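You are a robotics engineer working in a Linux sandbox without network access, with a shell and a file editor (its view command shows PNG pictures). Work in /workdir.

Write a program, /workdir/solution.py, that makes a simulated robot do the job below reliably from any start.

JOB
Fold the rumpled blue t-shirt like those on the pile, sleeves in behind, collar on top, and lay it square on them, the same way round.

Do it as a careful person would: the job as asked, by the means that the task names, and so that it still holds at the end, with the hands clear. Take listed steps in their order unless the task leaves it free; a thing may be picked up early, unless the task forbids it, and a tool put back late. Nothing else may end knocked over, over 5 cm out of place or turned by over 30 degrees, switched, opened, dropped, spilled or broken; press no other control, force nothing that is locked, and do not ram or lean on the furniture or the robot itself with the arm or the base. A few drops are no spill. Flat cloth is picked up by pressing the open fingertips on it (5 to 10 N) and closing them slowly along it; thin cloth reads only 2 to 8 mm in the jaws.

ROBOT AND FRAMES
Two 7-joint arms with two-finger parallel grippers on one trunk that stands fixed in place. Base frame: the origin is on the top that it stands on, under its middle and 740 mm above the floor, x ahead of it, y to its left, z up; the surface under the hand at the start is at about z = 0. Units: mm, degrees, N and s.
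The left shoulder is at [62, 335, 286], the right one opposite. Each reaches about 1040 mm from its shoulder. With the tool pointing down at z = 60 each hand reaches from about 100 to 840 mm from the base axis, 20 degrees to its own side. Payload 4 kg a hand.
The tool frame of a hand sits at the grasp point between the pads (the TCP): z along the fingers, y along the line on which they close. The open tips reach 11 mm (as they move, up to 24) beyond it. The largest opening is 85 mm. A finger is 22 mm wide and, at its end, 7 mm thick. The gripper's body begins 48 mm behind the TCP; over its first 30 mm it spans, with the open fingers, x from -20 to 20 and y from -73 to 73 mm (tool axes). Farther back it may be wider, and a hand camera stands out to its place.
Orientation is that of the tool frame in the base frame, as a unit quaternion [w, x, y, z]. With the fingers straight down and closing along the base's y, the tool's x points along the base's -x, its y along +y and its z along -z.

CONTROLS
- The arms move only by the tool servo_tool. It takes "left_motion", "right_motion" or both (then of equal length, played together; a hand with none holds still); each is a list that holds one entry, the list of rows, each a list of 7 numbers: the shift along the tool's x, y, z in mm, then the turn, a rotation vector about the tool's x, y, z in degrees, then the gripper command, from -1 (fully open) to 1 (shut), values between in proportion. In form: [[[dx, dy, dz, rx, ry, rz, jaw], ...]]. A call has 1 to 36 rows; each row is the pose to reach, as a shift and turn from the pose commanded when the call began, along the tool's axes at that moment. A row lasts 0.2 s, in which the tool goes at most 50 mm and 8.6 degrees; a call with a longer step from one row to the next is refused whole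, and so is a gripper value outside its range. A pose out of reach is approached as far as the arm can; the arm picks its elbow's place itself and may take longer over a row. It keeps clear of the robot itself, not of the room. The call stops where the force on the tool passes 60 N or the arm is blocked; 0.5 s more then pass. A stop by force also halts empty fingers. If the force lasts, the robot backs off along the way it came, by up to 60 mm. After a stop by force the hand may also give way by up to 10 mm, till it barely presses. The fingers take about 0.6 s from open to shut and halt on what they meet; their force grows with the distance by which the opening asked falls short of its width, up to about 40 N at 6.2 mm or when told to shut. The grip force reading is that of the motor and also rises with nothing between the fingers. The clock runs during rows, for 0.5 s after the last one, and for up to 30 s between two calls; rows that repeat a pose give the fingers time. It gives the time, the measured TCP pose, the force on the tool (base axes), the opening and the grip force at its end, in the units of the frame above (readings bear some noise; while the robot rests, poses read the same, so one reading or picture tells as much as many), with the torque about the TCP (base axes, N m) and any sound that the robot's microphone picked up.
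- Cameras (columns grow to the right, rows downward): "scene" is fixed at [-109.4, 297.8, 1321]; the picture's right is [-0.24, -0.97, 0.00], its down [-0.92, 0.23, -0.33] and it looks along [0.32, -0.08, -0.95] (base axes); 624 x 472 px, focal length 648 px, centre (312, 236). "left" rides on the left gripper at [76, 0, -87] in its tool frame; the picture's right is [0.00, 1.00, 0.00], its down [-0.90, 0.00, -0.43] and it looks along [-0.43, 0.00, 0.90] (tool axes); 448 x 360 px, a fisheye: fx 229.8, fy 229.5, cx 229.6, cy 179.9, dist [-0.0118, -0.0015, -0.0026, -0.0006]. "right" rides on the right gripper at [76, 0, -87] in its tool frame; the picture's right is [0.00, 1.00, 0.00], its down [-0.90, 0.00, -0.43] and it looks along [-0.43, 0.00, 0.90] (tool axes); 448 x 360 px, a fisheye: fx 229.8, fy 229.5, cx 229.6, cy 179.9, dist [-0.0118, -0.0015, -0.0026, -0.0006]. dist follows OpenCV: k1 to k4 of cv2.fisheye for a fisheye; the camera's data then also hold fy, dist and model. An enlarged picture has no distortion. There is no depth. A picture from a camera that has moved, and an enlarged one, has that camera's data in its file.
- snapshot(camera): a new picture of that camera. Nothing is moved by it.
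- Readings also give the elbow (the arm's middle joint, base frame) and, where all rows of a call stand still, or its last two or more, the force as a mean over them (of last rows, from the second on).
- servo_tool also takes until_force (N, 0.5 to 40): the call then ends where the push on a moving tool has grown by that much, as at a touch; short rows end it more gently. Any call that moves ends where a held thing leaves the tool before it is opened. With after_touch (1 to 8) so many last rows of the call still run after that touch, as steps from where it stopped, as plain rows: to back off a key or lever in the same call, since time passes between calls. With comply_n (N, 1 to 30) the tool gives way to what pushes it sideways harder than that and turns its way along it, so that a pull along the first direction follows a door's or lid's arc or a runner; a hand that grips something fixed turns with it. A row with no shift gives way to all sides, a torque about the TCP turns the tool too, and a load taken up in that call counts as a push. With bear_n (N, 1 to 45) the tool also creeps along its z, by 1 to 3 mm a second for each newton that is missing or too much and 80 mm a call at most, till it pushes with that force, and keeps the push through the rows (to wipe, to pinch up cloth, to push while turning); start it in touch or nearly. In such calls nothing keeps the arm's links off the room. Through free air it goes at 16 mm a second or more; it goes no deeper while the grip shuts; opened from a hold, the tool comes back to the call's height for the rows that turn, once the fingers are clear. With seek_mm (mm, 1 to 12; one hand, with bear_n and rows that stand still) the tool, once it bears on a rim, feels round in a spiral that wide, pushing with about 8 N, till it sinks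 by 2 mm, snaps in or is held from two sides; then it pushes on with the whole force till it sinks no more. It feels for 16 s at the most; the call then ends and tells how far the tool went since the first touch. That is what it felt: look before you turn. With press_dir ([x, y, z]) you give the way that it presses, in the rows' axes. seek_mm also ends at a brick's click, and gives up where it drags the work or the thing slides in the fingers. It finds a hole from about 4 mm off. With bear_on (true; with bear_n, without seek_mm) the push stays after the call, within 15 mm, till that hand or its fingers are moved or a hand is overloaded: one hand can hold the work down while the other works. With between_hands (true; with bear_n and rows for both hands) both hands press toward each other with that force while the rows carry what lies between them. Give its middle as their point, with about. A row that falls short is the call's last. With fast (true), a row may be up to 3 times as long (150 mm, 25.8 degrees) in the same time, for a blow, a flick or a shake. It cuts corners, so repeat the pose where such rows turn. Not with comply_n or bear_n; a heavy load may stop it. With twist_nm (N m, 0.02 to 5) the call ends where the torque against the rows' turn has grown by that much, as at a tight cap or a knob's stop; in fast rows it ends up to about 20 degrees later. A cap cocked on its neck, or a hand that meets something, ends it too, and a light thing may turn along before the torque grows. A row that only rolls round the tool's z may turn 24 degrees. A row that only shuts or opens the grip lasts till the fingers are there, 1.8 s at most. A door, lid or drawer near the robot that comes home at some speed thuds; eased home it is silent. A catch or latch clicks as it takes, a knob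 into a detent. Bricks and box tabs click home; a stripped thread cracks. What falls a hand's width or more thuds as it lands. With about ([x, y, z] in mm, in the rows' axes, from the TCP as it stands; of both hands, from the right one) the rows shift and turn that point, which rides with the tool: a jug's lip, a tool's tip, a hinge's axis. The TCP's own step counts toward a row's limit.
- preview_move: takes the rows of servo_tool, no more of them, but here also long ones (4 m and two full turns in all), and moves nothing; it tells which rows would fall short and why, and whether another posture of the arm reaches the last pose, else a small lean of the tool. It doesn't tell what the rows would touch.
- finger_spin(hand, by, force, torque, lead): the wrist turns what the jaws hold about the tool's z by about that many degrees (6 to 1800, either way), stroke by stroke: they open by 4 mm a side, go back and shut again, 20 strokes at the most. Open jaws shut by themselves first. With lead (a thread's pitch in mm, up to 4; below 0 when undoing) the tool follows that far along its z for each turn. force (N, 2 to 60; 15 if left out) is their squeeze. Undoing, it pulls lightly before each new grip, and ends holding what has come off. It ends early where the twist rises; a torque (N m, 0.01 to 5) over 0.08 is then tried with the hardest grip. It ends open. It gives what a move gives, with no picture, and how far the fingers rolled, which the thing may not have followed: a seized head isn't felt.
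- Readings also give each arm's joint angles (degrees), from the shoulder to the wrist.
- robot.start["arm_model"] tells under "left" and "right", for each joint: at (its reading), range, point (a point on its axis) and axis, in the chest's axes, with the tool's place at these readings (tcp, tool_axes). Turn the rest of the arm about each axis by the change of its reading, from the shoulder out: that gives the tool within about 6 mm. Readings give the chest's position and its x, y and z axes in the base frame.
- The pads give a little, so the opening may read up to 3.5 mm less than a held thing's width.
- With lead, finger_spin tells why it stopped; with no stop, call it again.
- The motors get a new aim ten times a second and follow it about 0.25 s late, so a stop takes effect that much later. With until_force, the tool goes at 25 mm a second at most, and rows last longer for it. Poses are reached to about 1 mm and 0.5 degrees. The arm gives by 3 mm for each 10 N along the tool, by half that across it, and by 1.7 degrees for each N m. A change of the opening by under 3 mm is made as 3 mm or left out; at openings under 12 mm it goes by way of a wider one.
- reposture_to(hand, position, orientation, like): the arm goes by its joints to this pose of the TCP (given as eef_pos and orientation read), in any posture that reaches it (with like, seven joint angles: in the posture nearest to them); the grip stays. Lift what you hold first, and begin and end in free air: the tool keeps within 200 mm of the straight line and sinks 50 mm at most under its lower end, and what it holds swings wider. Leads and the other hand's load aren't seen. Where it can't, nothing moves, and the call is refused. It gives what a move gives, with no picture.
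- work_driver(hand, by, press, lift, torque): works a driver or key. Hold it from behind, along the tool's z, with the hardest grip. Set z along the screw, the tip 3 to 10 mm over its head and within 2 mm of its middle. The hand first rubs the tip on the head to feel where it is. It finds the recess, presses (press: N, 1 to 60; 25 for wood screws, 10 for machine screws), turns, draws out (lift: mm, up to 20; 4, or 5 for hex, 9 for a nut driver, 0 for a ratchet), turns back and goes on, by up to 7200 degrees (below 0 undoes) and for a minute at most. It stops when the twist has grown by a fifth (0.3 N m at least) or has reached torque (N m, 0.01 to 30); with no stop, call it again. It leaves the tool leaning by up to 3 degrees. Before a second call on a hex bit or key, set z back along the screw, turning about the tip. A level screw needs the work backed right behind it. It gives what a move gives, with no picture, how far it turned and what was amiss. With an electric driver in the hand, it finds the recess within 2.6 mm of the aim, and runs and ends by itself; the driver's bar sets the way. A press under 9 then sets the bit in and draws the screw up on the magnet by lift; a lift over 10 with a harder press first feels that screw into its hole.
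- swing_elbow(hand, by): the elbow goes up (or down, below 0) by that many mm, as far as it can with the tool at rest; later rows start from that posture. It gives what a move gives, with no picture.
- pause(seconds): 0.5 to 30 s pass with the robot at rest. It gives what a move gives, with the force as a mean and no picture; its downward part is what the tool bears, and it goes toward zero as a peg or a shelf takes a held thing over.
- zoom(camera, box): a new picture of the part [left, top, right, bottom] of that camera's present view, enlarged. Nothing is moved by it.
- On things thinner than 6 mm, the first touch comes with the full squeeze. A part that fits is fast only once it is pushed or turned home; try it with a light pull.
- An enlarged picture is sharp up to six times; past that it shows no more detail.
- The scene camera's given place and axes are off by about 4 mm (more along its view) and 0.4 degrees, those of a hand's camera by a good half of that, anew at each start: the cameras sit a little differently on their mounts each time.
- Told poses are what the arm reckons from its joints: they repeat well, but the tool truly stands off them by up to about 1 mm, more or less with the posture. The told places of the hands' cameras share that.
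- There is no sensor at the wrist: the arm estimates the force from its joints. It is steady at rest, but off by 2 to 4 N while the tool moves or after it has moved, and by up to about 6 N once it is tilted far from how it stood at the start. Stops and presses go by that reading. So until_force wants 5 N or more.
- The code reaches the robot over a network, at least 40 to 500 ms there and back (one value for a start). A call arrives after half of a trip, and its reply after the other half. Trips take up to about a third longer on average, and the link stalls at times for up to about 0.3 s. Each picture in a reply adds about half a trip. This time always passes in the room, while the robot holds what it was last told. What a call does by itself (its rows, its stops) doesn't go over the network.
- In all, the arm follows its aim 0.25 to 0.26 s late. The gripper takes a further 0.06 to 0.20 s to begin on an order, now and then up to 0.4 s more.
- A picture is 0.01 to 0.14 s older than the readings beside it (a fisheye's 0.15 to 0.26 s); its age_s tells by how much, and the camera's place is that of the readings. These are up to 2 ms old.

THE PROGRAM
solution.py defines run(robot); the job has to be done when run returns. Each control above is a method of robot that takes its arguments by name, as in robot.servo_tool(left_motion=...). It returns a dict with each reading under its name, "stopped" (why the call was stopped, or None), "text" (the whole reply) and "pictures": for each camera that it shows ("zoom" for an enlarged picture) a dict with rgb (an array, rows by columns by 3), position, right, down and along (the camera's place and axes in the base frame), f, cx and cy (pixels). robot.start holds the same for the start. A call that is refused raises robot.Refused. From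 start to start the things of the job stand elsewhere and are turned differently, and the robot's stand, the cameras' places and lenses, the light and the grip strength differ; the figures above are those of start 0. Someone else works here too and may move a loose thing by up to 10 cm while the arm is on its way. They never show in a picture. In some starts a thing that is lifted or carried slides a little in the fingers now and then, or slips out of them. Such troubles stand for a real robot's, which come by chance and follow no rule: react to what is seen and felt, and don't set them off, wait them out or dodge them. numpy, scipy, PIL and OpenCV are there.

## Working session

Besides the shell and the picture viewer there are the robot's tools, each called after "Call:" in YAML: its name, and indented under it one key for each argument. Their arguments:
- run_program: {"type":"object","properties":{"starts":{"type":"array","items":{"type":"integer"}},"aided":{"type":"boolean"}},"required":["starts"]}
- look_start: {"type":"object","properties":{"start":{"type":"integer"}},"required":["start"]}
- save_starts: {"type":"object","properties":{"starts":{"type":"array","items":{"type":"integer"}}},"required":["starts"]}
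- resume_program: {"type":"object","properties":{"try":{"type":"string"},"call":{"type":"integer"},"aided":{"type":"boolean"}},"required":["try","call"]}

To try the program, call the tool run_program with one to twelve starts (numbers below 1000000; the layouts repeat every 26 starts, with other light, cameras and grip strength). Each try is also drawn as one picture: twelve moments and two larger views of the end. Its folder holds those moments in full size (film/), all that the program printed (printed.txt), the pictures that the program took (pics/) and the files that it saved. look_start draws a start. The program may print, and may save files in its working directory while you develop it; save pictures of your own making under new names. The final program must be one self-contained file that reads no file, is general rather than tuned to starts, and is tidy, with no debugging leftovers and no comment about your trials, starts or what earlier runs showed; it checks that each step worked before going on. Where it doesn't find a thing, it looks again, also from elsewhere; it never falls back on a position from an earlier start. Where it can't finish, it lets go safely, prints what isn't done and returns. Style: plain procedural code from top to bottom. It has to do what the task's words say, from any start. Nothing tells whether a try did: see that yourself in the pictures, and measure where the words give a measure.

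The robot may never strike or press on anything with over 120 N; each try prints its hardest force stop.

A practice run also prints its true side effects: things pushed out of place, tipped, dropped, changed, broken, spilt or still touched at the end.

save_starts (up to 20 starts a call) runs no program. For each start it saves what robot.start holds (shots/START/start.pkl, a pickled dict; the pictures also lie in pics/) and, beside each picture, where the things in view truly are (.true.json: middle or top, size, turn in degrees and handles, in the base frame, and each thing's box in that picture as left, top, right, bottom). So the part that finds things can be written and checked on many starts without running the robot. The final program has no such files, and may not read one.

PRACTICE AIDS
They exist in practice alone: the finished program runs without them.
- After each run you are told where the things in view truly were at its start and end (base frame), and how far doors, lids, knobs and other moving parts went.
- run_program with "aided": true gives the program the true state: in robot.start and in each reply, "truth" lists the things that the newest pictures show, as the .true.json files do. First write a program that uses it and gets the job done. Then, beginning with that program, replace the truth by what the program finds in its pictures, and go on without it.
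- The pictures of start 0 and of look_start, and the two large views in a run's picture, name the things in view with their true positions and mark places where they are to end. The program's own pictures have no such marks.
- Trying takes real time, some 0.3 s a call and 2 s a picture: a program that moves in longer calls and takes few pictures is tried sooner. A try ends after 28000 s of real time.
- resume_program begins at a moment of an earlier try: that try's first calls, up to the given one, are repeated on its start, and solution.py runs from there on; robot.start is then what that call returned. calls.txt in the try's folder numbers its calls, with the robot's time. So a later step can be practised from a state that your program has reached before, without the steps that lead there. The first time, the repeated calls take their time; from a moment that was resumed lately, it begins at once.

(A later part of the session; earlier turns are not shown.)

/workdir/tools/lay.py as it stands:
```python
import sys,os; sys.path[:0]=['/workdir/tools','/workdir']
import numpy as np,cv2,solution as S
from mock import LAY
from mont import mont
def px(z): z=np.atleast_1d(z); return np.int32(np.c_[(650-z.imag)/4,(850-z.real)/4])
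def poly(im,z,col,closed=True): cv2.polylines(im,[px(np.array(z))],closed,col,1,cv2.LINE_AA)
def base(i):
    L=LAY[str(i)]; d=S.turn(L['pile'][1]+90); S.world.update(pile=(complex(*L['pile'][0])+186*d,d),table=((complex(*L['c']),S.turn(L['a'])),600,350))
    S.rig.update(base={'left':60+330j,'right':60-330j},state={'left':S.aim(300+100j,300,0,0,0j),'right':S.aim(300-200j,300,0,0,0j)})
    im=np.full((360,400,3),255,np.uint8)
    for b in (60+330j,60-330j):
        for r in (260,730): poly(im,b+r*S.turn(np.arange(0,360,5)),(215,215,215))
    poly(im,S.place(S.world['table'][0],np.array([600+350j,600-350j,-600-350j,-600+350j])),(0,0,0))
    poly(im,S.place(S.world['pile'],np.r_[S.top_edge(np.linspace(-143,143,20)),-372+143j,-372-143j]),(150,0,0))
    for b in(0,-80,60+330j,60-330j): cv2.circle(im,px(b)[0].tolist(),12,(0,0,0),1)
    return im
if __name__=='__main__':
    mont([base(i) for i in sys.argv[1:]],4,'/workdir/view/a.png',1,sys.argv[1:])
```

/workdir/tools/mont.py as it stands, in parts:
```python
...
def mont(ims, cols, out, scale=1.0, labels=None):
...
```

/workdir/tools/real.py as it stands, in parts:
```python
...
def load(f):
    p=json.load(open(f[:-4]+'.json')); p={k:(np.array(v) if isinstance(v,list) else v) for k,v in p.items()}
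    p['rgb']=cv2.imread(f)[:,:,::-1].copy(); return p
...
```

```bash
cd /workdir && python3 -c "
import json
L=json.load(open('tools/layouts.json'))
for k,v in L.items(): print(k,v)
"; cat tools/mont.py tools/plans.py tools/seq.py tools/fin.py tools/looks.py; ls shots/1 shots/1/pics; cat shots/1/pics/000_scene.true.json; python3 -c "
import sys; sys.path.insert(0,'tools')
from mont import mont
import cv2
mont([cv2.imread(f'shots/{i}/pics/000_scene.png') for i in (0,1,2,3,5,6,9,15,20,21,23,24)],4,'view/a.png',0.8,(0,1,2,3,5,6,9,15,20,21,23,24))
"
```

```text
0 {'c': [130.10764773832474, -22.627416997969533], 'a': 45, 'heap': [232.0, 141.0], 'pile': None}
1 {'c': [295.57063453597686, -151.32085117392114], 'a': -45, 'heap': [164.0, -104.0], 'pile': [[498.0, -450.0], -28.0]}
2 {'c': [292.0, -182.00000000000003], 'a': 90, 'heap': [332.0, -387.0], 'pile': [[383.0, 169.0], 104.0]}
3 {'c': [65.05382386916237, -28.284271247461902], 'a': 45, 'heap': [169.0, 120.0], 'pile': None}
4 {'c': [292.0, -174.00000000000003], 'a': 90, 'heap': [402.0, -306.0], 'pile': [[377.0, 154.0], 95.0]}
5 {'c': [198.0, -216.0], 'a': 90, 'heap': [205.0, -102.0], 'pile': None}
6 {'c': [227.68838354206832, -154.14927829866733], 'a': -45, 'heap': [136.0, -112.0], 'pile': [[441.0, -369.0], -33.0]}
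7 {'c': [298.3990616607231, -154.14927829866735], 'a': -45, 'heap': [191.0, -79.0], 'pile': [[493.0, -412.0], -56.0]}
8 {'c': [299.8132752230961, -158.39191898578662], 'a': -45, 'heap': [213.0, -97.0], 'pile': [[462.0, -513.0], -43.0]}
9 {'c': [56.568542494923804, -16.97056274847715], 'a': 45, 'heap': [172.0, 158.0], 'pile': None}
10 {'c': [289.99999999999994, -560.0], 'a': 90, 'heap': [349.0, -368.0], 'pile': [[379.0, 175.0], 98.0]}
11 {'c': [265.87214972614186, -107.4802307403552], 'a': -45, 'heap': [146.0, -102.0], 'pile': [[471.0, -412.0], -55.0]}
12 {'c': [299.8132752230962, -152.73506473629425], 'a': -45, 'heap': [211.0, -77.0], 'pile': [[506.0, -375.0], -50.0]}
13 {'c': [263.0437226013957, -115.96551211459378], 'a': -45, 'heap': [140.0, -100.0], 'pile': [[506.0, -367.0], -51.0]}
14 {'c': [56.5685424949238, -22.627416997969522], 'a': 45, 'heap': [203.0, 139.0], 'pile': None}
15 {'c': [250.0, -224.00000000000003], 'a': 90, 'heap': [163.0, -62.0], 'pile': [[244.0, -606.0], -86.0]}
16 {'c': [298.3990616607231, -154.14927829866735], 'a': -45, 'heap': [122.0, -142.0], 'pile': [[502.0, -415.0], -45.0]}
17 {'c': [288.0, -184.00000000000003], 'a': 90, 'heap': [392.0, -363.0], 'pile': [[370.0, 181.0], 101.0]}
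18 {'c': [296.98484809834997, -152.73506473629425], 'a': -45, 'heap': [192.0, -131.0], 'pile': [[467.0, -438.0], -28.0]}
19 {'c': [295.57063453597686, -151.32085117392114], 'a': -45, 'heap': [183.0, -101.0], 'pile': [[499.0, -373.0], -56.0]}
20 {'c': [223.445742854949, -164.048773235279], 'a': -45, 'heap': [132.0, -112.0], 'pile': [[467.0, -420.0], -31.0]}
21 {'c': [48.083261120685236, -56.5685424949238], 'a': -45, 'heap': [257.0, -150.0], 'pile': None}
22 {'c': [298.3990616607231, -151.32085117392114], 'a': -45, 'heap': [157.0, -18.0], 'pile': [[467.0, -388.0], -23.0]}
23 {'c': [200.0, -222.0], 'a': 90, 'heap': [174.0, -49.0], 'pile': None}
24 {'c': [50.91168824543143, -59.39696961966999], 'a': -45, 'heap': [271.0, -133.0], 'pile': None}
25 {'c': [302.64170234784234, -144.24978336205567], 'a': -45, 'heap': [170.0, -145.0], 'pile': [[476.0, -463.0], -36.0]}
import sys, numpy as np, cv2
def mont(ims, cols, out, scale=1.0, labels=None):
    ims=[cv2.imread(i) if isinstance(i,str) else i for i in ims]
    h=max(i.shape[0] for i in ims); w=max(i.shape[1] for i in ims)
    rows=(len(ims)+cols-1)//cols
    M=np.zeros((rows*h,cols*w,3),np.uint8)
    for k,i in enumerate(ims):
        i=i.copy()
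        if labels: cv2.putText(i,str(labels[k]),(5,25),0,0.8,(0,255,255),2)
        M[k//cols*h:k//cols*h+i.shape[0],k%cols*w:k%cols*w+i.shape[1]]=i
    if scale!=1: M=cv2.resize(M,None,fx=scale,fy=scale,interpolation=cv2.INTER_AREA)
    cv2.imwrite(out,M)
if __name__=='__main__':
    import os
    mont(sys.argv[4:],int(sys.argv[2]),sys.argv[1],float(sys.argv[3]),[os.path.basename(a)[:-4] for a in sys.argv[4:]])
import sys,os; sys.path[:0]=['/workdir/tools','/workdir']
from lay import *
import time
os.chdir('/tmp'); open('log.txt','w')
shirt=np.r_[S.top_edge(np.linspace(-204,204,30)),-189+349j,-289+292j,-279+242j,-660+245j,-660-245j,-279-242j,-289-292j,-189-349j]
dbl=np.where(shirt.real<-364,-364+1j*shirt.imag,shirt)
def arrows(im,f,g,a,b,col):
    for h in g: cv2.arrowedLine(im,px(S.place(f,g[h]+a))[0].tolist(),px(S.place(f,g[h]+b))[0].tolist(),(255,0,255) if h=='left' else (0,170,170),1,tipLength=.05)
ims=[];lab=[]
for i in sys.argv[1:]:
    t=time.time(); im=base(i); S.weigh_hands()
    r={h:S.plan_spread(350,h) for h in S.HANDS}; h=min(r,key=lambda h:r[h][0]); c,f,sd=r[h]
    sh=np.array([379j,-110+344j,-239+280j,-330+166j,-363+24j,-353-168j,-240-186j,-216-140j,-379j])
    poly(im,S.place(f,sh if sd*S.OUTWARD[h]>0 else sh.conj()),(0,0,255)); arrows(im,f,S.apart(350*sd),-S.SPREAD_RUN,0,0)
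    ims.append(im); lab.append(f"{i} {h[0]} {r['left'][0]:.0f} {r['right'][0]:.0f}")
    for sg in (1,-1):
        im=base(i); g={'left':-80+210j*sg,'right':-80-210j*sg}; f,c=S.plan_flat(g); poly(im,S.place(f,shirt),(0,0,255)); arrows(im,f,g,-S.FLAT_RUN,0,0); ims.append(im); lab.append(f'{c:.0f}')
    for sg in (1,-1):
        im=base(i); g={'left':222j*sg,'right':-222j*sg}; f,c=S.plan_doubled(g); poly(im,S.place(f,dbl),(0,0,255)); arrows(im,f,g,110,-339,0); o=S.side_options(f); k=min(o,key=o.get)
        for hh,p in S.side_grips(*k).items():
            for ff in (f,S.world['pile']): cv2.circle(im,px(S.place(ff,p))[0].tolist(),4,(255,0,255) if hh=='left' else (0,170,170),-1)
        ims.append(im); lab.append(f'{c:.0f} {o[k]:.0f}')
    print(i,round(time.time()-t,1))
mont(ims,5,'/workdir/view/a.png',0.95,lab)
# seq.py RUN starts... : plan views of every look at the shirt, one row a start
import sys; sys.path[:0]=['/workdir/tools']
from looks import *
def looks(d):
    L=open(d+'/log.txt').read().split('\n'); fs={c:sorted(glob.glob(d+f'/pics/*_{c}.png'))[1:] for c in('left','right','scene')}; k={c:0 for c in fs}; out=[]; last=None
    for j,l in enumerate(L):
        m=re.match(r'\s+(\d+) snap (\w+)',l)
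        if not m: continue
        c=m.group(2); f=fs[c][k[c]] if k[c]<len(fs[c]) else None; k[c]+=1
        if c!='scene': last=(f,int(m.group(1)))
        elif last and last[1]==int(m.group(1))-1:
            what=next((x for x in L[j+1:] if re.match('heap|corner|lay flat|length fold|side fold|final|Trace',x)),'end')
            out.append((last[0],what.split()[0],last[1]))
    return out
if __name__=='__main__':
    rows=[]
    for i in sys.argv[2:]:
        rows.append([(draw(f,int(i),200,55 if w=='final' else 5,S.pile_box()[0][0] if 0 else (complex(*LAY[str(int(i)%26)]['pile'][0]) if w=='final' else None)),f'{i}.{n} {w}') for f,w,n in looks(f'/workdir/runs/{sys.argv[1]}_start{i}')[1:] if f])
    n=max(map(len,rows)); z=np.zeros((400,400,3),np.uint8)
    flat=[x for r in rows for x in r+[(z,'')]*(n-len(r))]
    mont([x[0] for x in flat],n,'/workdir/view/a.png',min(1,1900/400/n),[x[1] for x in flat])
# fin.py RUN starts... : the doubled shirt in its own frame and the packet in the pile's frame, 1 px = 1 mm
import sys; sys.path[:0]=['/workdir/tools']
from seq import *
def framed(p,frame,z,half=300,top=110,bot=490):
    P=S.place(frame,(top-np.arange(top+bot))[:,None]+1j*(half-np.arange(2*half)))
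    c,r,seen=S.pixels(p,P,z); im=cv2.remap(np.ascontiguousarray(p['rgb'][...,::-1]),c,r,cv2.INTER_CUBIC)
    im=np.clip(im*1.35,0,255).astype(np.uint8); im[~seen]//=2
    q=lambda a:(int(half-a.imag),int(top-a.real))
    o=np.r_[S.top_edge(np.linspace(-143,143,41)),-364+143j,-364-143j]
    for a in np.r_[o,np.arange(-364,-30,12)+143j,np.arange(-364,-30,12)-143j,-364+1j*np.arange(-143,143,12)]: cv2.circle(im,q(a),1,(0,255,255),-1)
    return im
def frames(d,key):
    return [(complex(int(m[1]),int(m[2])),S.turn(float(m[3]))) for m in re.finditer(key+r' \[(-?\d+),(-?\d+)\]@(-?[\d.]+)',open(d+'/log.txt').read())]
if __name__=='__main__':
    ims=[];lab=[]
    for i in sys.argv[2:]:
        d=f'/workdir/runs/{sys.argv[1]}_start{i}'; Ls=looks(d); F={'length':frames(d,'length fold'),'side':frames(d,'side fold')}; pl=frames(d,'\npile')[-1]
        for w in('length','side','final'):
            f=[x for x in Ls if x[1]==w]
            if not f: ims.append(np.zeros((600,600,3),np.uint8)); lab.append(''); continue
            ims.append(framed(load(f[-1][0]),F[w][-1] if w in F else (pl[0]+182*pl[1],pl[1]),60 if w=='final' else 6)); lab.append(f'{i} {w}')
    mont(ims,3 if len(ims)<=9 else 6,'/workdir/view/a.png',1 if len(ims)<=9 else 0.55,lab)
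# plan views of the pictures on which a yoke search was made: looks.py RUN which starts...
import sys; sys.path[:0]=['/workdir/tools']
from real import *
import re
def snaps(d):
    # (file, following log lines) for each hand picture
    L=open(d+'/log.txt').read().split('\n'); fs={c:sorted(glob.glob(d+f'/pics/*_{c}.png'))[1:] for c in('left','right','scene')}; k={c:0 for c in fs}; out=[]
    for j,l in enumerate(L):
        m=re.match(r'\s+\d+ snap (\w+)',l)
        if m:
            c=m.group(1); nxt=[x for x in L[j+1:j+3] if not x.startswith(' ')]
            if k[c]<len(fs[c]): out.append((fs[c][k[c]],c,nxt[0] if nxt else ''))
            k[c]+=1
    return out
def draw(f,i,half=200,z=5,c=None):
    setup(i); p=load(f); v=S.find_shirt(S.plan_view(p)); im=planrgb(p,z)
    for b in (0,60+330j,60-330j): line(im,b+45*S.turn(np.arange(0,360,20)),(255,255,0),True)
    return crop(im,c if c is not None else S.PLAN[v['shirt']].mean() if v['shirt'].any() else 300-200j,half)
if __name__=='__main__':
    ims=[];lab=[]
    for i in sys.argv[3:]:
        ys=[s for s in snaps(f'/workdir/runs/{sys.argv[1]}_start{i}') if s[2].startswith('yoke') and s[1]!='scene']
        for k in map(int,sys.argv[2].split(',')):
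            if k<len(ys): ims.append(draw(ys[k][0],int(i))); lab.append(f'{i}.{k}')
    mont(ims,4 if len(ims)<=12 else 6,'/workdir/view/a.png',1.0 if len(ims)<=12 else 0.75,lab)
shots/1:
pics
start.pkl

shots/1/pics:
000_left.json
000_left.png
000_left.true.json
000_right.json
000_right.png
000_right.true.json
000_scene.json
000_scene.png
000_scene.true.json
{"time_s": 0.0, "things": [{"name": "blue t-shirt", "centre": [164.0, -104.0, 45.0], "corners": [[180.0, -213.0, 1.0], [323.0, -124.0, 2.0], [180.0, 42.0, 1.0], [61.0, -102.0, 90.0]], "top_z": 133.0, "own_corners": [[157.0, -114.0, 55.0], [246.0, -130.0, 1.0], [178.0, -126.0, 1.0], [216.0, 11.0, 1.0]], "lies_open": 0.13, "neck": [184.0, -71.0, 4.0], "box": [269, 209, 406, 351]}, {"name": "folded blue t-shirt", "centre": [498.0, -450.0, 29.0], "size": [286.0, 372.0, 20.0], "yaw": -28.0, "tilt": 0, "foot_top_z": [20.0, 39.0], "box": [0, 147, 166, 357]}, {"name": "folded blue t-shirt", "centre": [500.0, -436.0, 9.0], "size": [286.0, 372.0, 20.0], "yaw": -30.0, "tilt": 0, "foot_top_z": [-4.0, 22.0], "box": [33, 155, 170, 359]}]}
```

View /workdir/view/a.png

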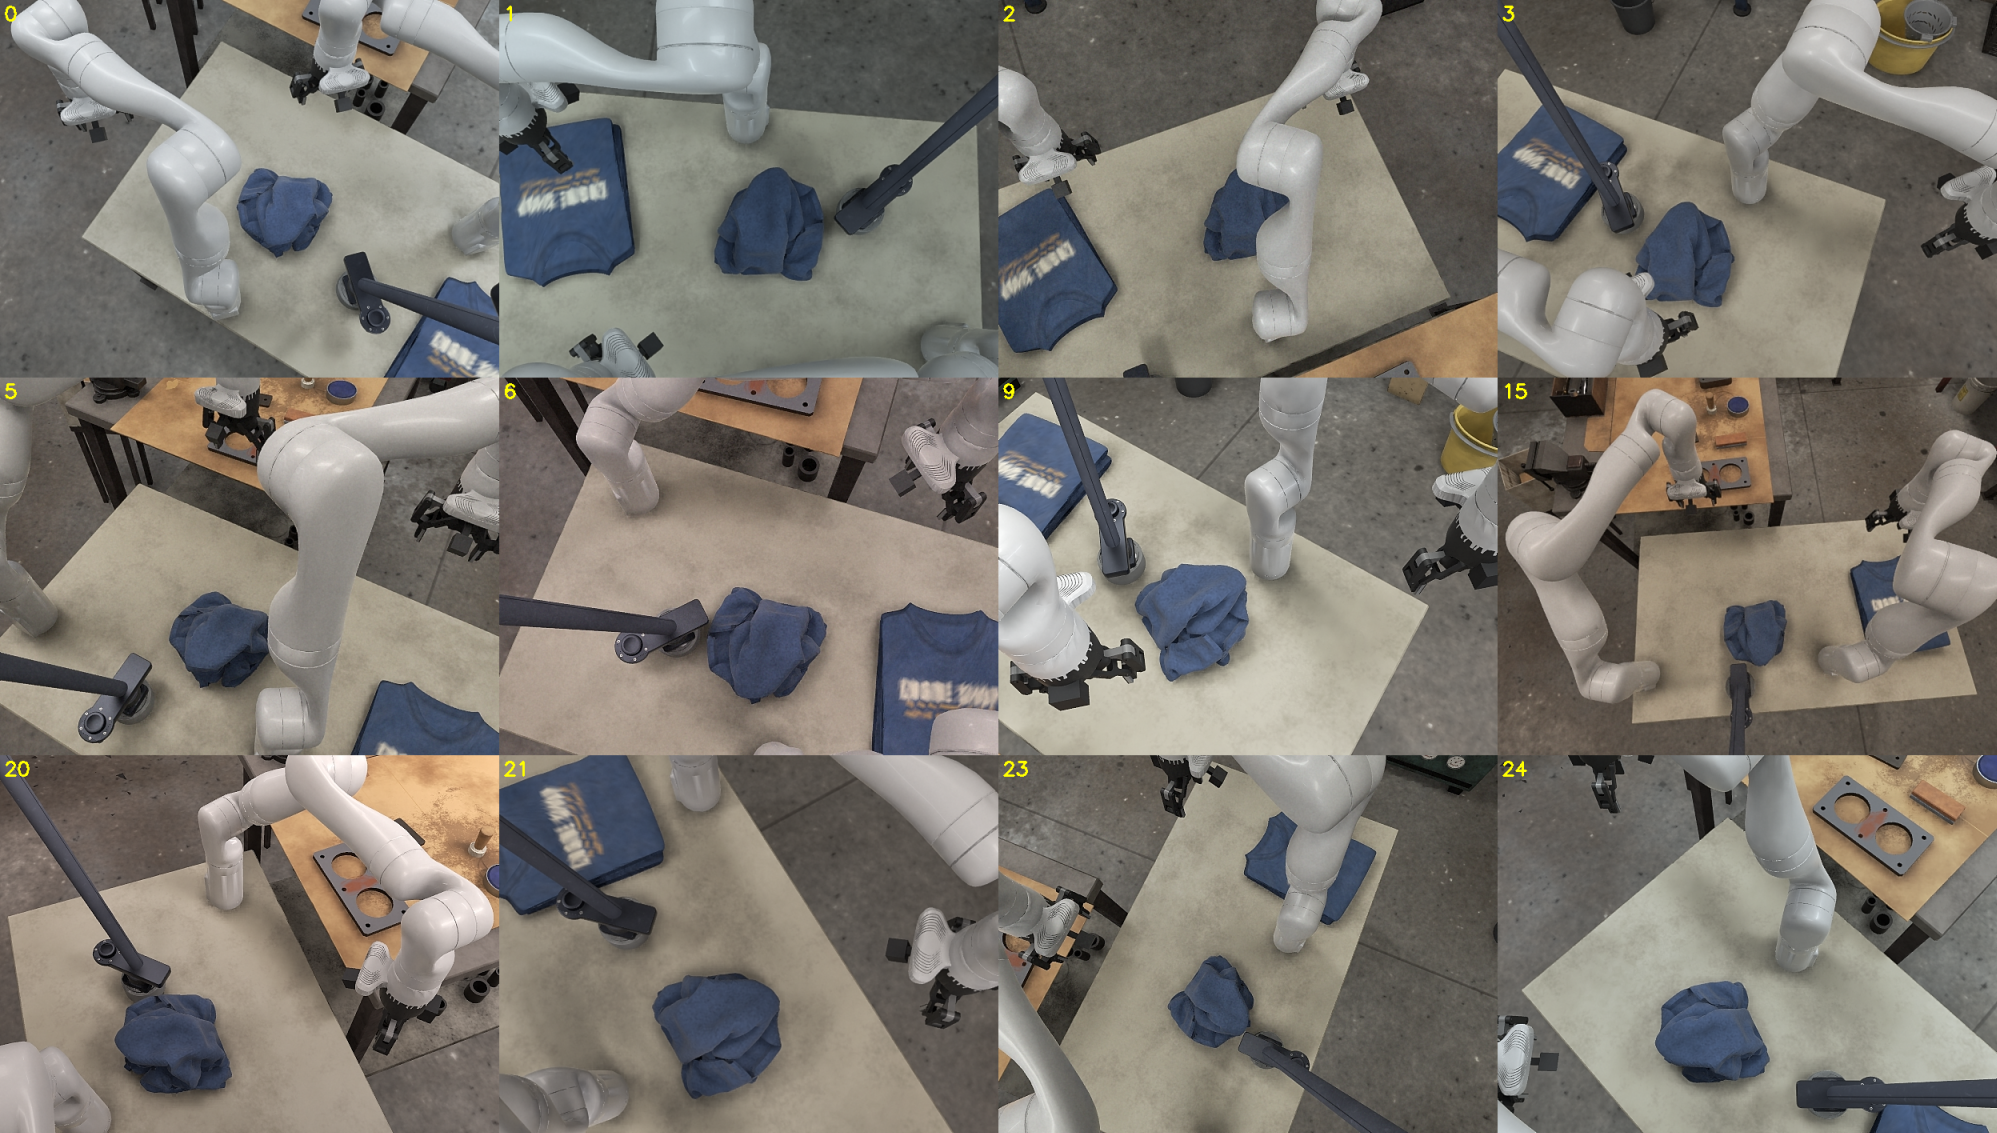

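```bash
cd /workdir && cat tools/lay.py && python3 tools/seq.py 011 1 6 7 8 12 13 && cp view/a.png view/b.png && python3 tools/seq.py 011 16 18 20 2 10 17
```

```text
import sys,os; sys.path[:0]=['/workdir/tools','/workdir']
import numpy as np,cv2,solution as S
from mock import LAY
from mont import mont
def px(z): z=np.atleast_1d(z); return np.int32(np.c_[(650-z.imag)/4,(850-z.real)/4])
def poly(im,z,col,closed=True): cv2.polylines(im,[px(np.array(z))],closed,col,1,cv2.LINE_AA)
def base(i):
    L=LAY[str(i)]; d=S.turn(L['pile'][1]+90); S.world.update(pile=(complex(*L['pile'][0])+186*d,d),table=((complex(*L['c']),S.turn(L['a'])),600,350))
    S.rig.update(base={'left':60+330j,'right':60-330j},state={'left':S.aim(300+100j,300,0,0,0j),'right':S.aim(300-200j,300,0,0,0j)})
    im=np.full((360,400,3),255,np.uint8)
    for b in (60+330j,60-330j):
        for r in (260,730): poly(im,b+r*S.turn(np.arange(0,360,5)),(215,215,215))
    poly(im,S.place(S.world['table'][0],np.array([600+350j,600-350j,-600-350j,-600+350j])),(0,0,0))
    poly(im,S.place(S.world['pile'],np.r_[S.top_edge(np.linspace(-143,143,20)),-372+143j,-372-143j]),(150,0,0))
    for b in(0,-80,60+330j,60-330j): cv2.circle(im,px(b)[0].tolist(),12,(0,0,0),1)
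    return im
if __name__=='__main__':
    mont([base(i) for i in sys.argv[1:]],4,'/workdir/view/a.png',1,sys.argv[1:])
```

View /workdir/view/b.png

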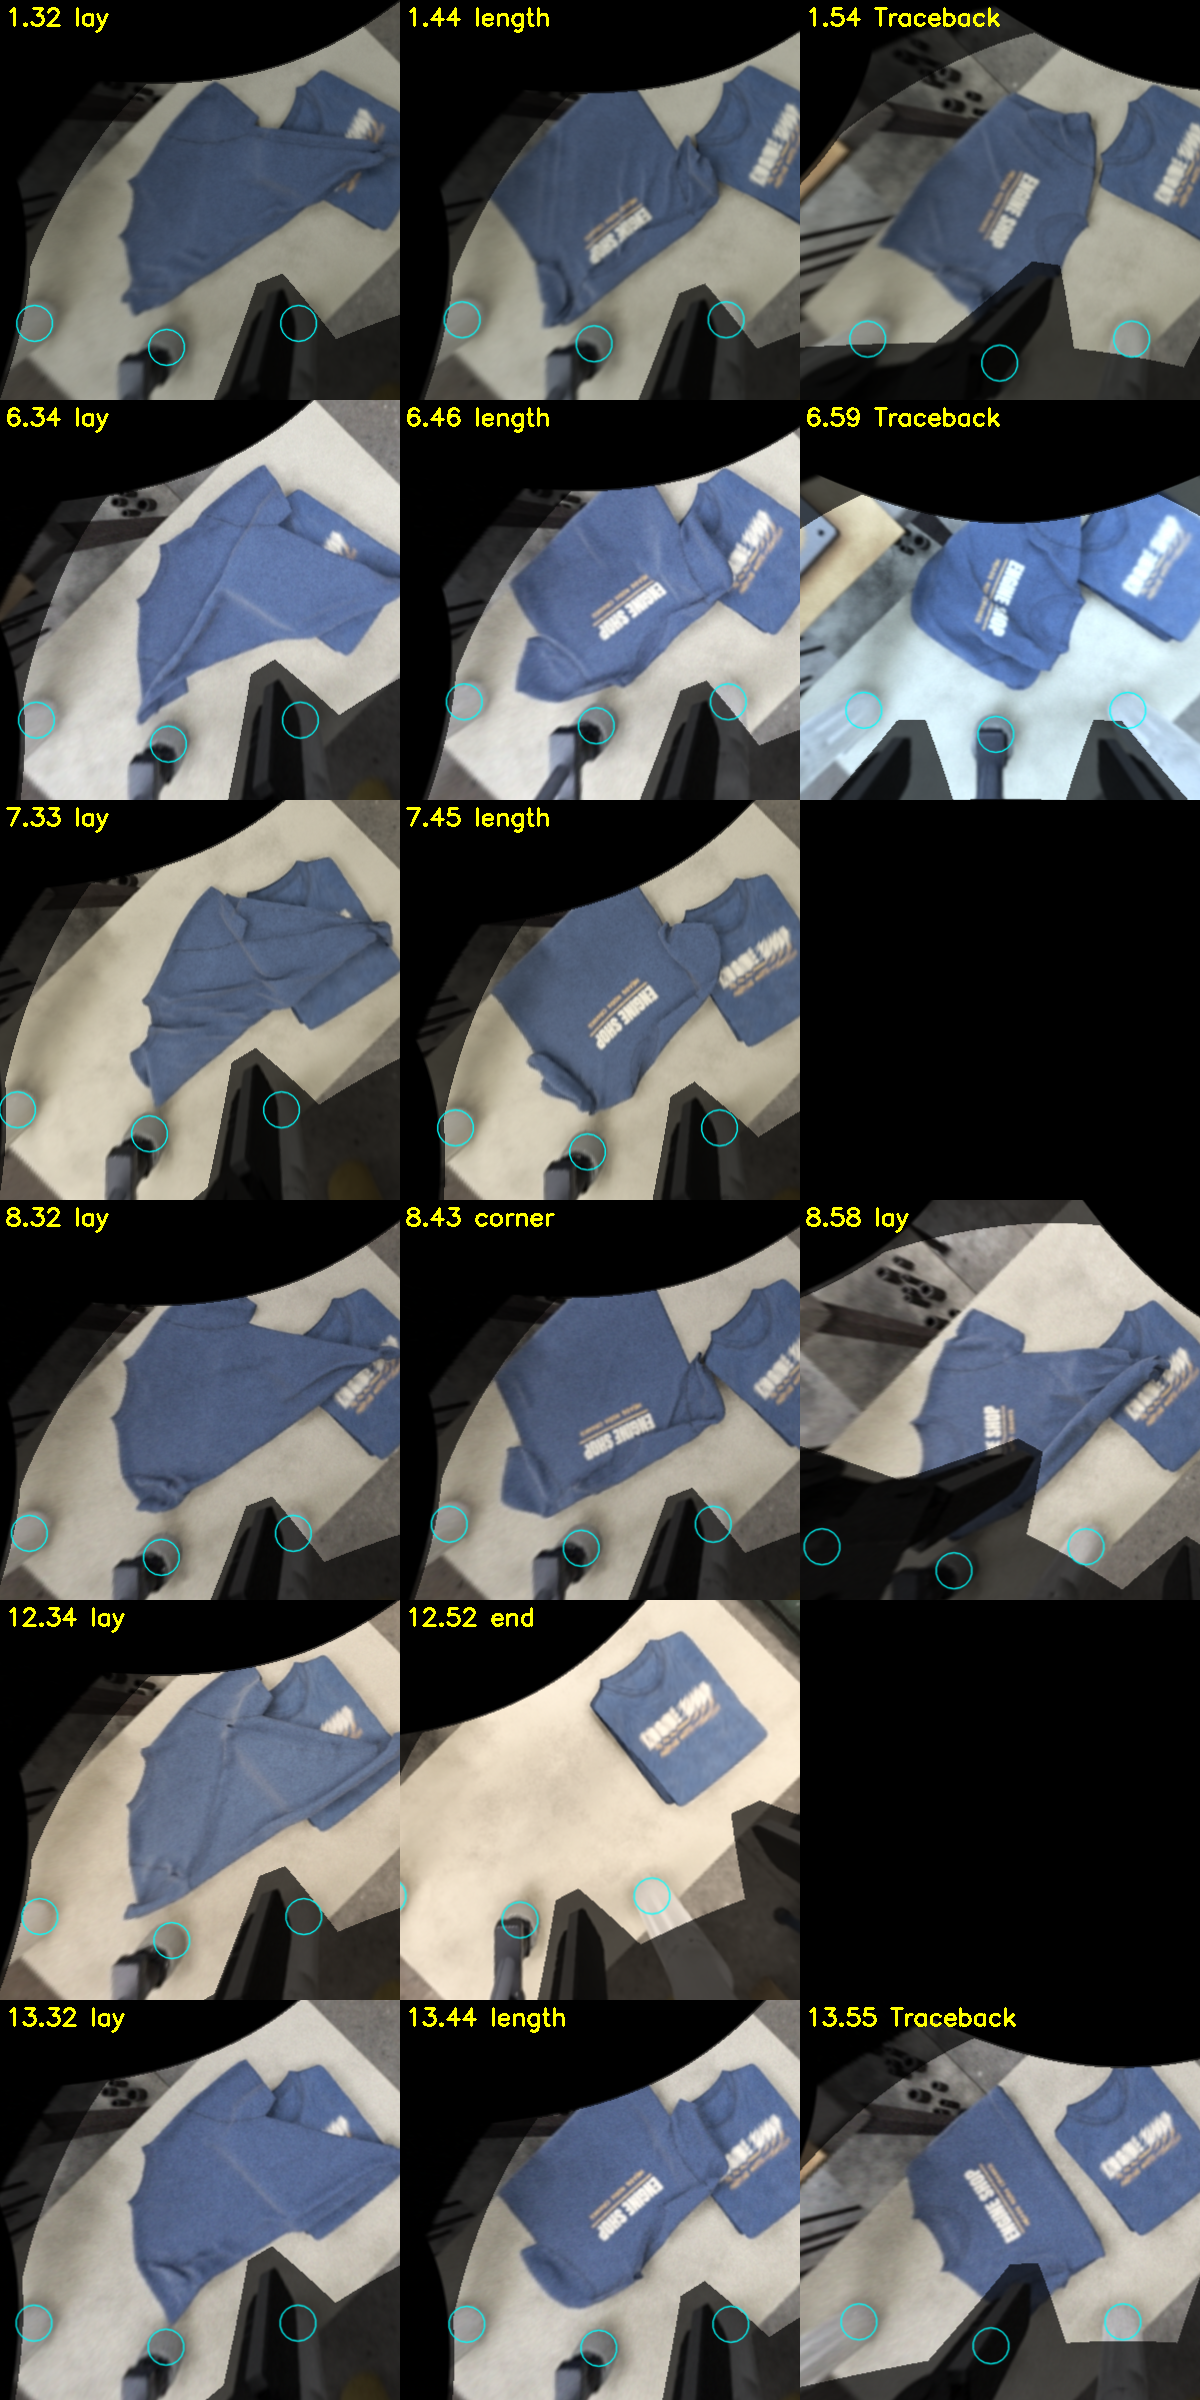

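View /workdir/view/a.png

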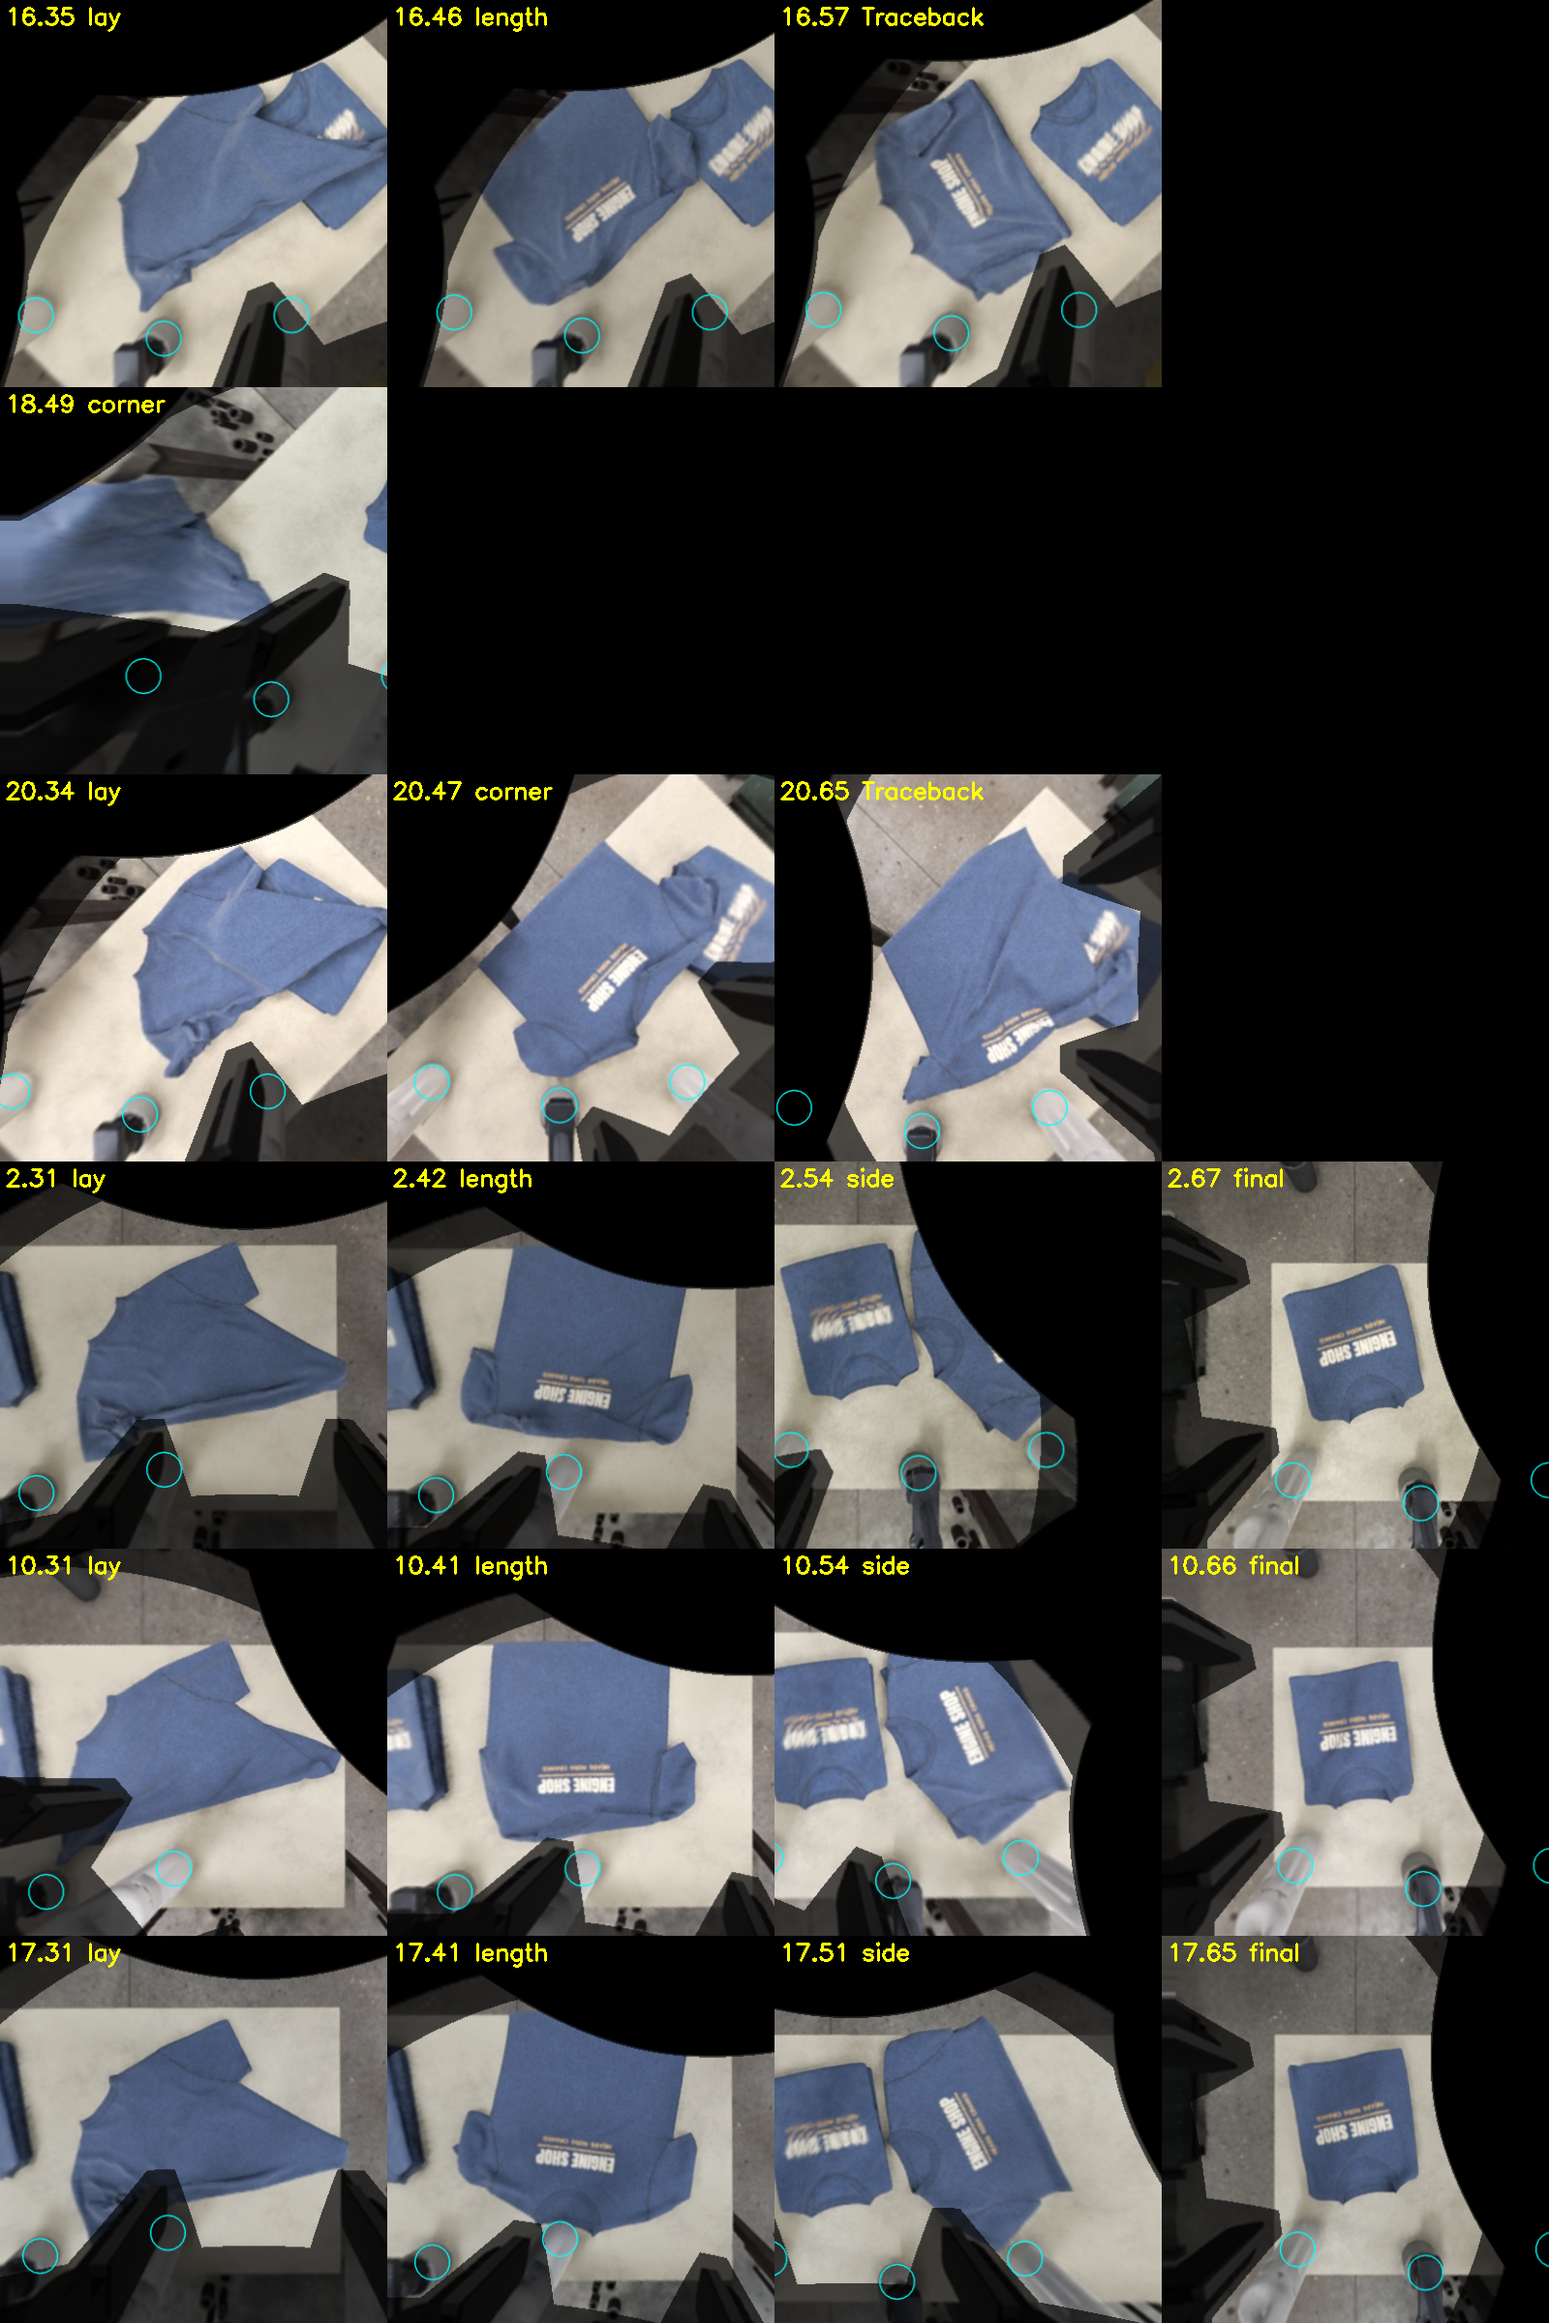

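```bash
mkdir -p /workdir/exp && cd /workdir && cat > tools/feas.py <<'E'
# best clearance of key poses, with and without elbow swivel
import numpy as np,json,sys
from scipy.optimize import differential_evolution as de
P=json.load(open('/workdir/tools/piles.json'))
def seg(a,b,c,d):
    t=np.linspace(0,1,9)[:,None,None]; p=a+t*(b-a); e=d-c
    s=np.clip(((p-c)*e).sum(-1)/(e*e).sum(-1),0,1)[...,None]; return np.linalg.norm(c+s*e-p,axis=-1).min(0)
def arm(sg,tip,lx,ly,sw):
    S=np.array([60,330*sg,286.]); l=np.radians(lx+1j*ly); a=abs(l)+1e-9
    z=np.stack([np.sin(a)*l.real/a,np.sin(a)*l.imag/a,-np.cos(a)],-1); W=tip-334*z
    d=W-S; r=np.linalg.norm(d,axis=-1); u=d/r[:,None]; pen=np.maximum(r-728,0)+np.maximum(255-r,0); r=np.clip(r,255,728)
    c=(421**2-314**2+r*r)/(2*r); h=np.sqrt(421**2-c*c); s=np.cross(u,[0,0,1]); s/=np.linalg.norm(s,axis=-1)[:,None]; up=np.cross(s,u)
    E=S+c[:,None]*u+h[:,None]*(np.cos(np.radians(sw))[:,None]*up+np.sin(np.radians(sw))[:,None]*s)
    f=(W-E)/np.linalg.norm(W-E,axis=-1)[:,None]; pen+=3*np.maximum(np.degrees(np.arccos(np.clip((f*z).sum(-1),-1,1)))-110,0)
    o=0*W
    return [S*[1,1,0]+o,S+o,E,W,tip-70*z],pen,np.degrees(a)
def ev(x,L,R,side,full=False):
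    a,pa,la=arm(1,L,*x[:3]); b,pb,lb=arm(-1,R,*x[3:]); m0,m1=np.array([-25,0,0.]),np.array([-25,0,1200.])
    mast=np.minimum.reduce([seg(p,q,m0+0*p,m1+0*p) for A in(a,b) for p,q in zip(A[1:],A[2:])])-65
    arms=np.minimum.reduce([seg(p,q,r,s) for p,q in zip(a,a[1:]) for r,s in zip(b,b[1:])])-95
    pts=a[1:]+b[:0:-1]; zs=[p[:,0]+1j*p[:,1]+25 for p in pts]; wind=abs(sum(np.angle(q/p) for p,q in zip(zs,zs[1:]+zs[:1])))>3
    low=np.minimum(*[np.minimum(A[3][:,2],A[4][:,2]+20) for A in(a,b)])-110
    cl=np.minimum.reduce([mast-200*(wind!=side),arms,low+30])-pa-pb
    if full: return np.round([mast[0],arms[0],pa[0]+pb[0],la[0],lb[0],x[2][0],x[5][0]]).astype(int).tolist()
    return -np.minimum(cl,40)+0.1*(la+lb)+0.1*(abs(x[2])+abs(x[5]))
def best(L,R,sw,side=False):
    r=de(lambda x:ev(x,L,R,side),[(-95,95),(-95,95),(-sw,sw)]*2,vectorized=True,updating='deferred',popsize=30,maxiter=70,polish=False,seed=0)
    return ev(r.x[:,None],L,R,side,True)
for i in sys.argv[1:]:
    (x,y),yaw=P[i]; u=np.exp(1j*np.radians(yaw+90)); o=complex(x,y)+182*u
    T=lambda q,z:np.array([(o+u*q).real,(o+u*q).imag,z])
    fs=1 if abs(o+u*(-182+100j))<abs(o+u*(-182-100j)) else -1
    far='L' if y<0 else 'R'
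    def show(name,poses,side=False):
        print(i,name)
        for f,n in poses:
            L,R=(f,n) if far=='L' else (n,f)
            print('    ',f.round().astype(int),n.round().astype(int),best(L,R,.1,side),best(L,R,90,side))
    for ch,(af,an) in {'farhand@collar':(-95,-342),'farhand@bottom':(-342,-95)}.items():
        for s,nm in((1,'near=front'),(-1,'near=back')):
            show('S1 '+ch+' '+nm,[(T(af+1j*fs*s*w,z),T(an+1j*fs*s*w,z)) for w,z in((-175,336),(124,64))])
    show('S2 by collar',[(T(a+100j*fs,z),T(a-100j*fs,z)) for a,z in((-364,340),(-90,70))])
    show('S2 by bottom',[(T(a+100j*fs,z),T(a-100j*fs,z)) for a,z in((0,400),(-340,70))])
E
time python3 tools/feas.py 0 9 14 24 5 15 23
```

```text
0 S1 farhand@collar near=frontTraceback (most recent call last):
    return self._mapfunc(func, iterable)
           ~~~~~~~~~~~~~^^^^^^^^^^^^^^^^
    return np.atleast_1d(func(x.T))
                         ~~~~^^^^^
    return self.f(x, *self.args)
           ~~~~~~^^^^^^^^^^^^^^^
  File "/workdir/tools/feas.py", line 27, in <lambda>
    r=de(lambda x:ev(x,L,R,side),[(-95,95),(-95,95),(-sw,sw)]*2,vectorized=True,updating='deferred',popsize=30,maxiter=70,polish=False,seed=0)
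                  ~~^^^^^^^^^^^^
  File "/workdir/tools/feas.py", line 18, in ev
    a,pa,la=arm(1,L,*x[:3]); b,pb,lb=arm(-1,R,*x[3:]); m0,m1=np.array([-25,0,0.]),np.array([-25,0,1200.])
            ~~~^^^^^^^^^^^^
  File "/workdir/tools/feas.py", line 9, in arm
    S=np.array([60,330*sg,286.]); l=np.radians(lx+1j*ly); a=abs(l)+1e-9
                                    ~~~~~~~~~~^^^^^^^^^^
TypeError: ufunc 'radians' not supported for the input types, and the inputs could not be safely coerced to any supported types according to the casting rule ''safe''

The above exception was the direct cause of the following exception:

Traceback (most recent call last):
TypeError: The map-like callable must be of the form f(func, iterable)

The above exception was the direct cause of the following exception:

Traceback (most recent call last):
  File "/workdir/tools/feas.py", line 41, in <module>
    show('S1 '+ch+' '+nm,[(T(af+1j*fs*s*w,z),T(an+1j*fs*s*w,z)) for w,z in((-175,336),(124,64))])
    ~~~~^^^^^^^^^^^^^^^^^^^^^^^^^^^^^^^^^^^^^^^^^^^^^^^^^^^^^^^^^^^^^^^^^^^^^^^^^^^^^^^^^^^^^^^^^
  File "/workdir/tools/feas.py", line 38, in show
    print('    ',f.round().astype(int),n.round().astype(int),best(L,R,.1,side),best(L,R,90,side))
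                                                             ~~~~^^^^^^^^^^^^^
  File "/workdir/tools/feas.py", line 27, in best
    r=de(lambda x:ev(x,L,R,side),[(-95,95),(-95,95),(-sw,sw)]*2,vectorized=True,updating='deferred',popsize=30,maxiter=70,polish=False,seed=0)
RuntimeError: The map-like callable must be of the form f(func, iterable), returning a sequence of numbers the same length as 'iterable'

real	0m0.928s
user	0m0.626s
sys	0m0.156s
```

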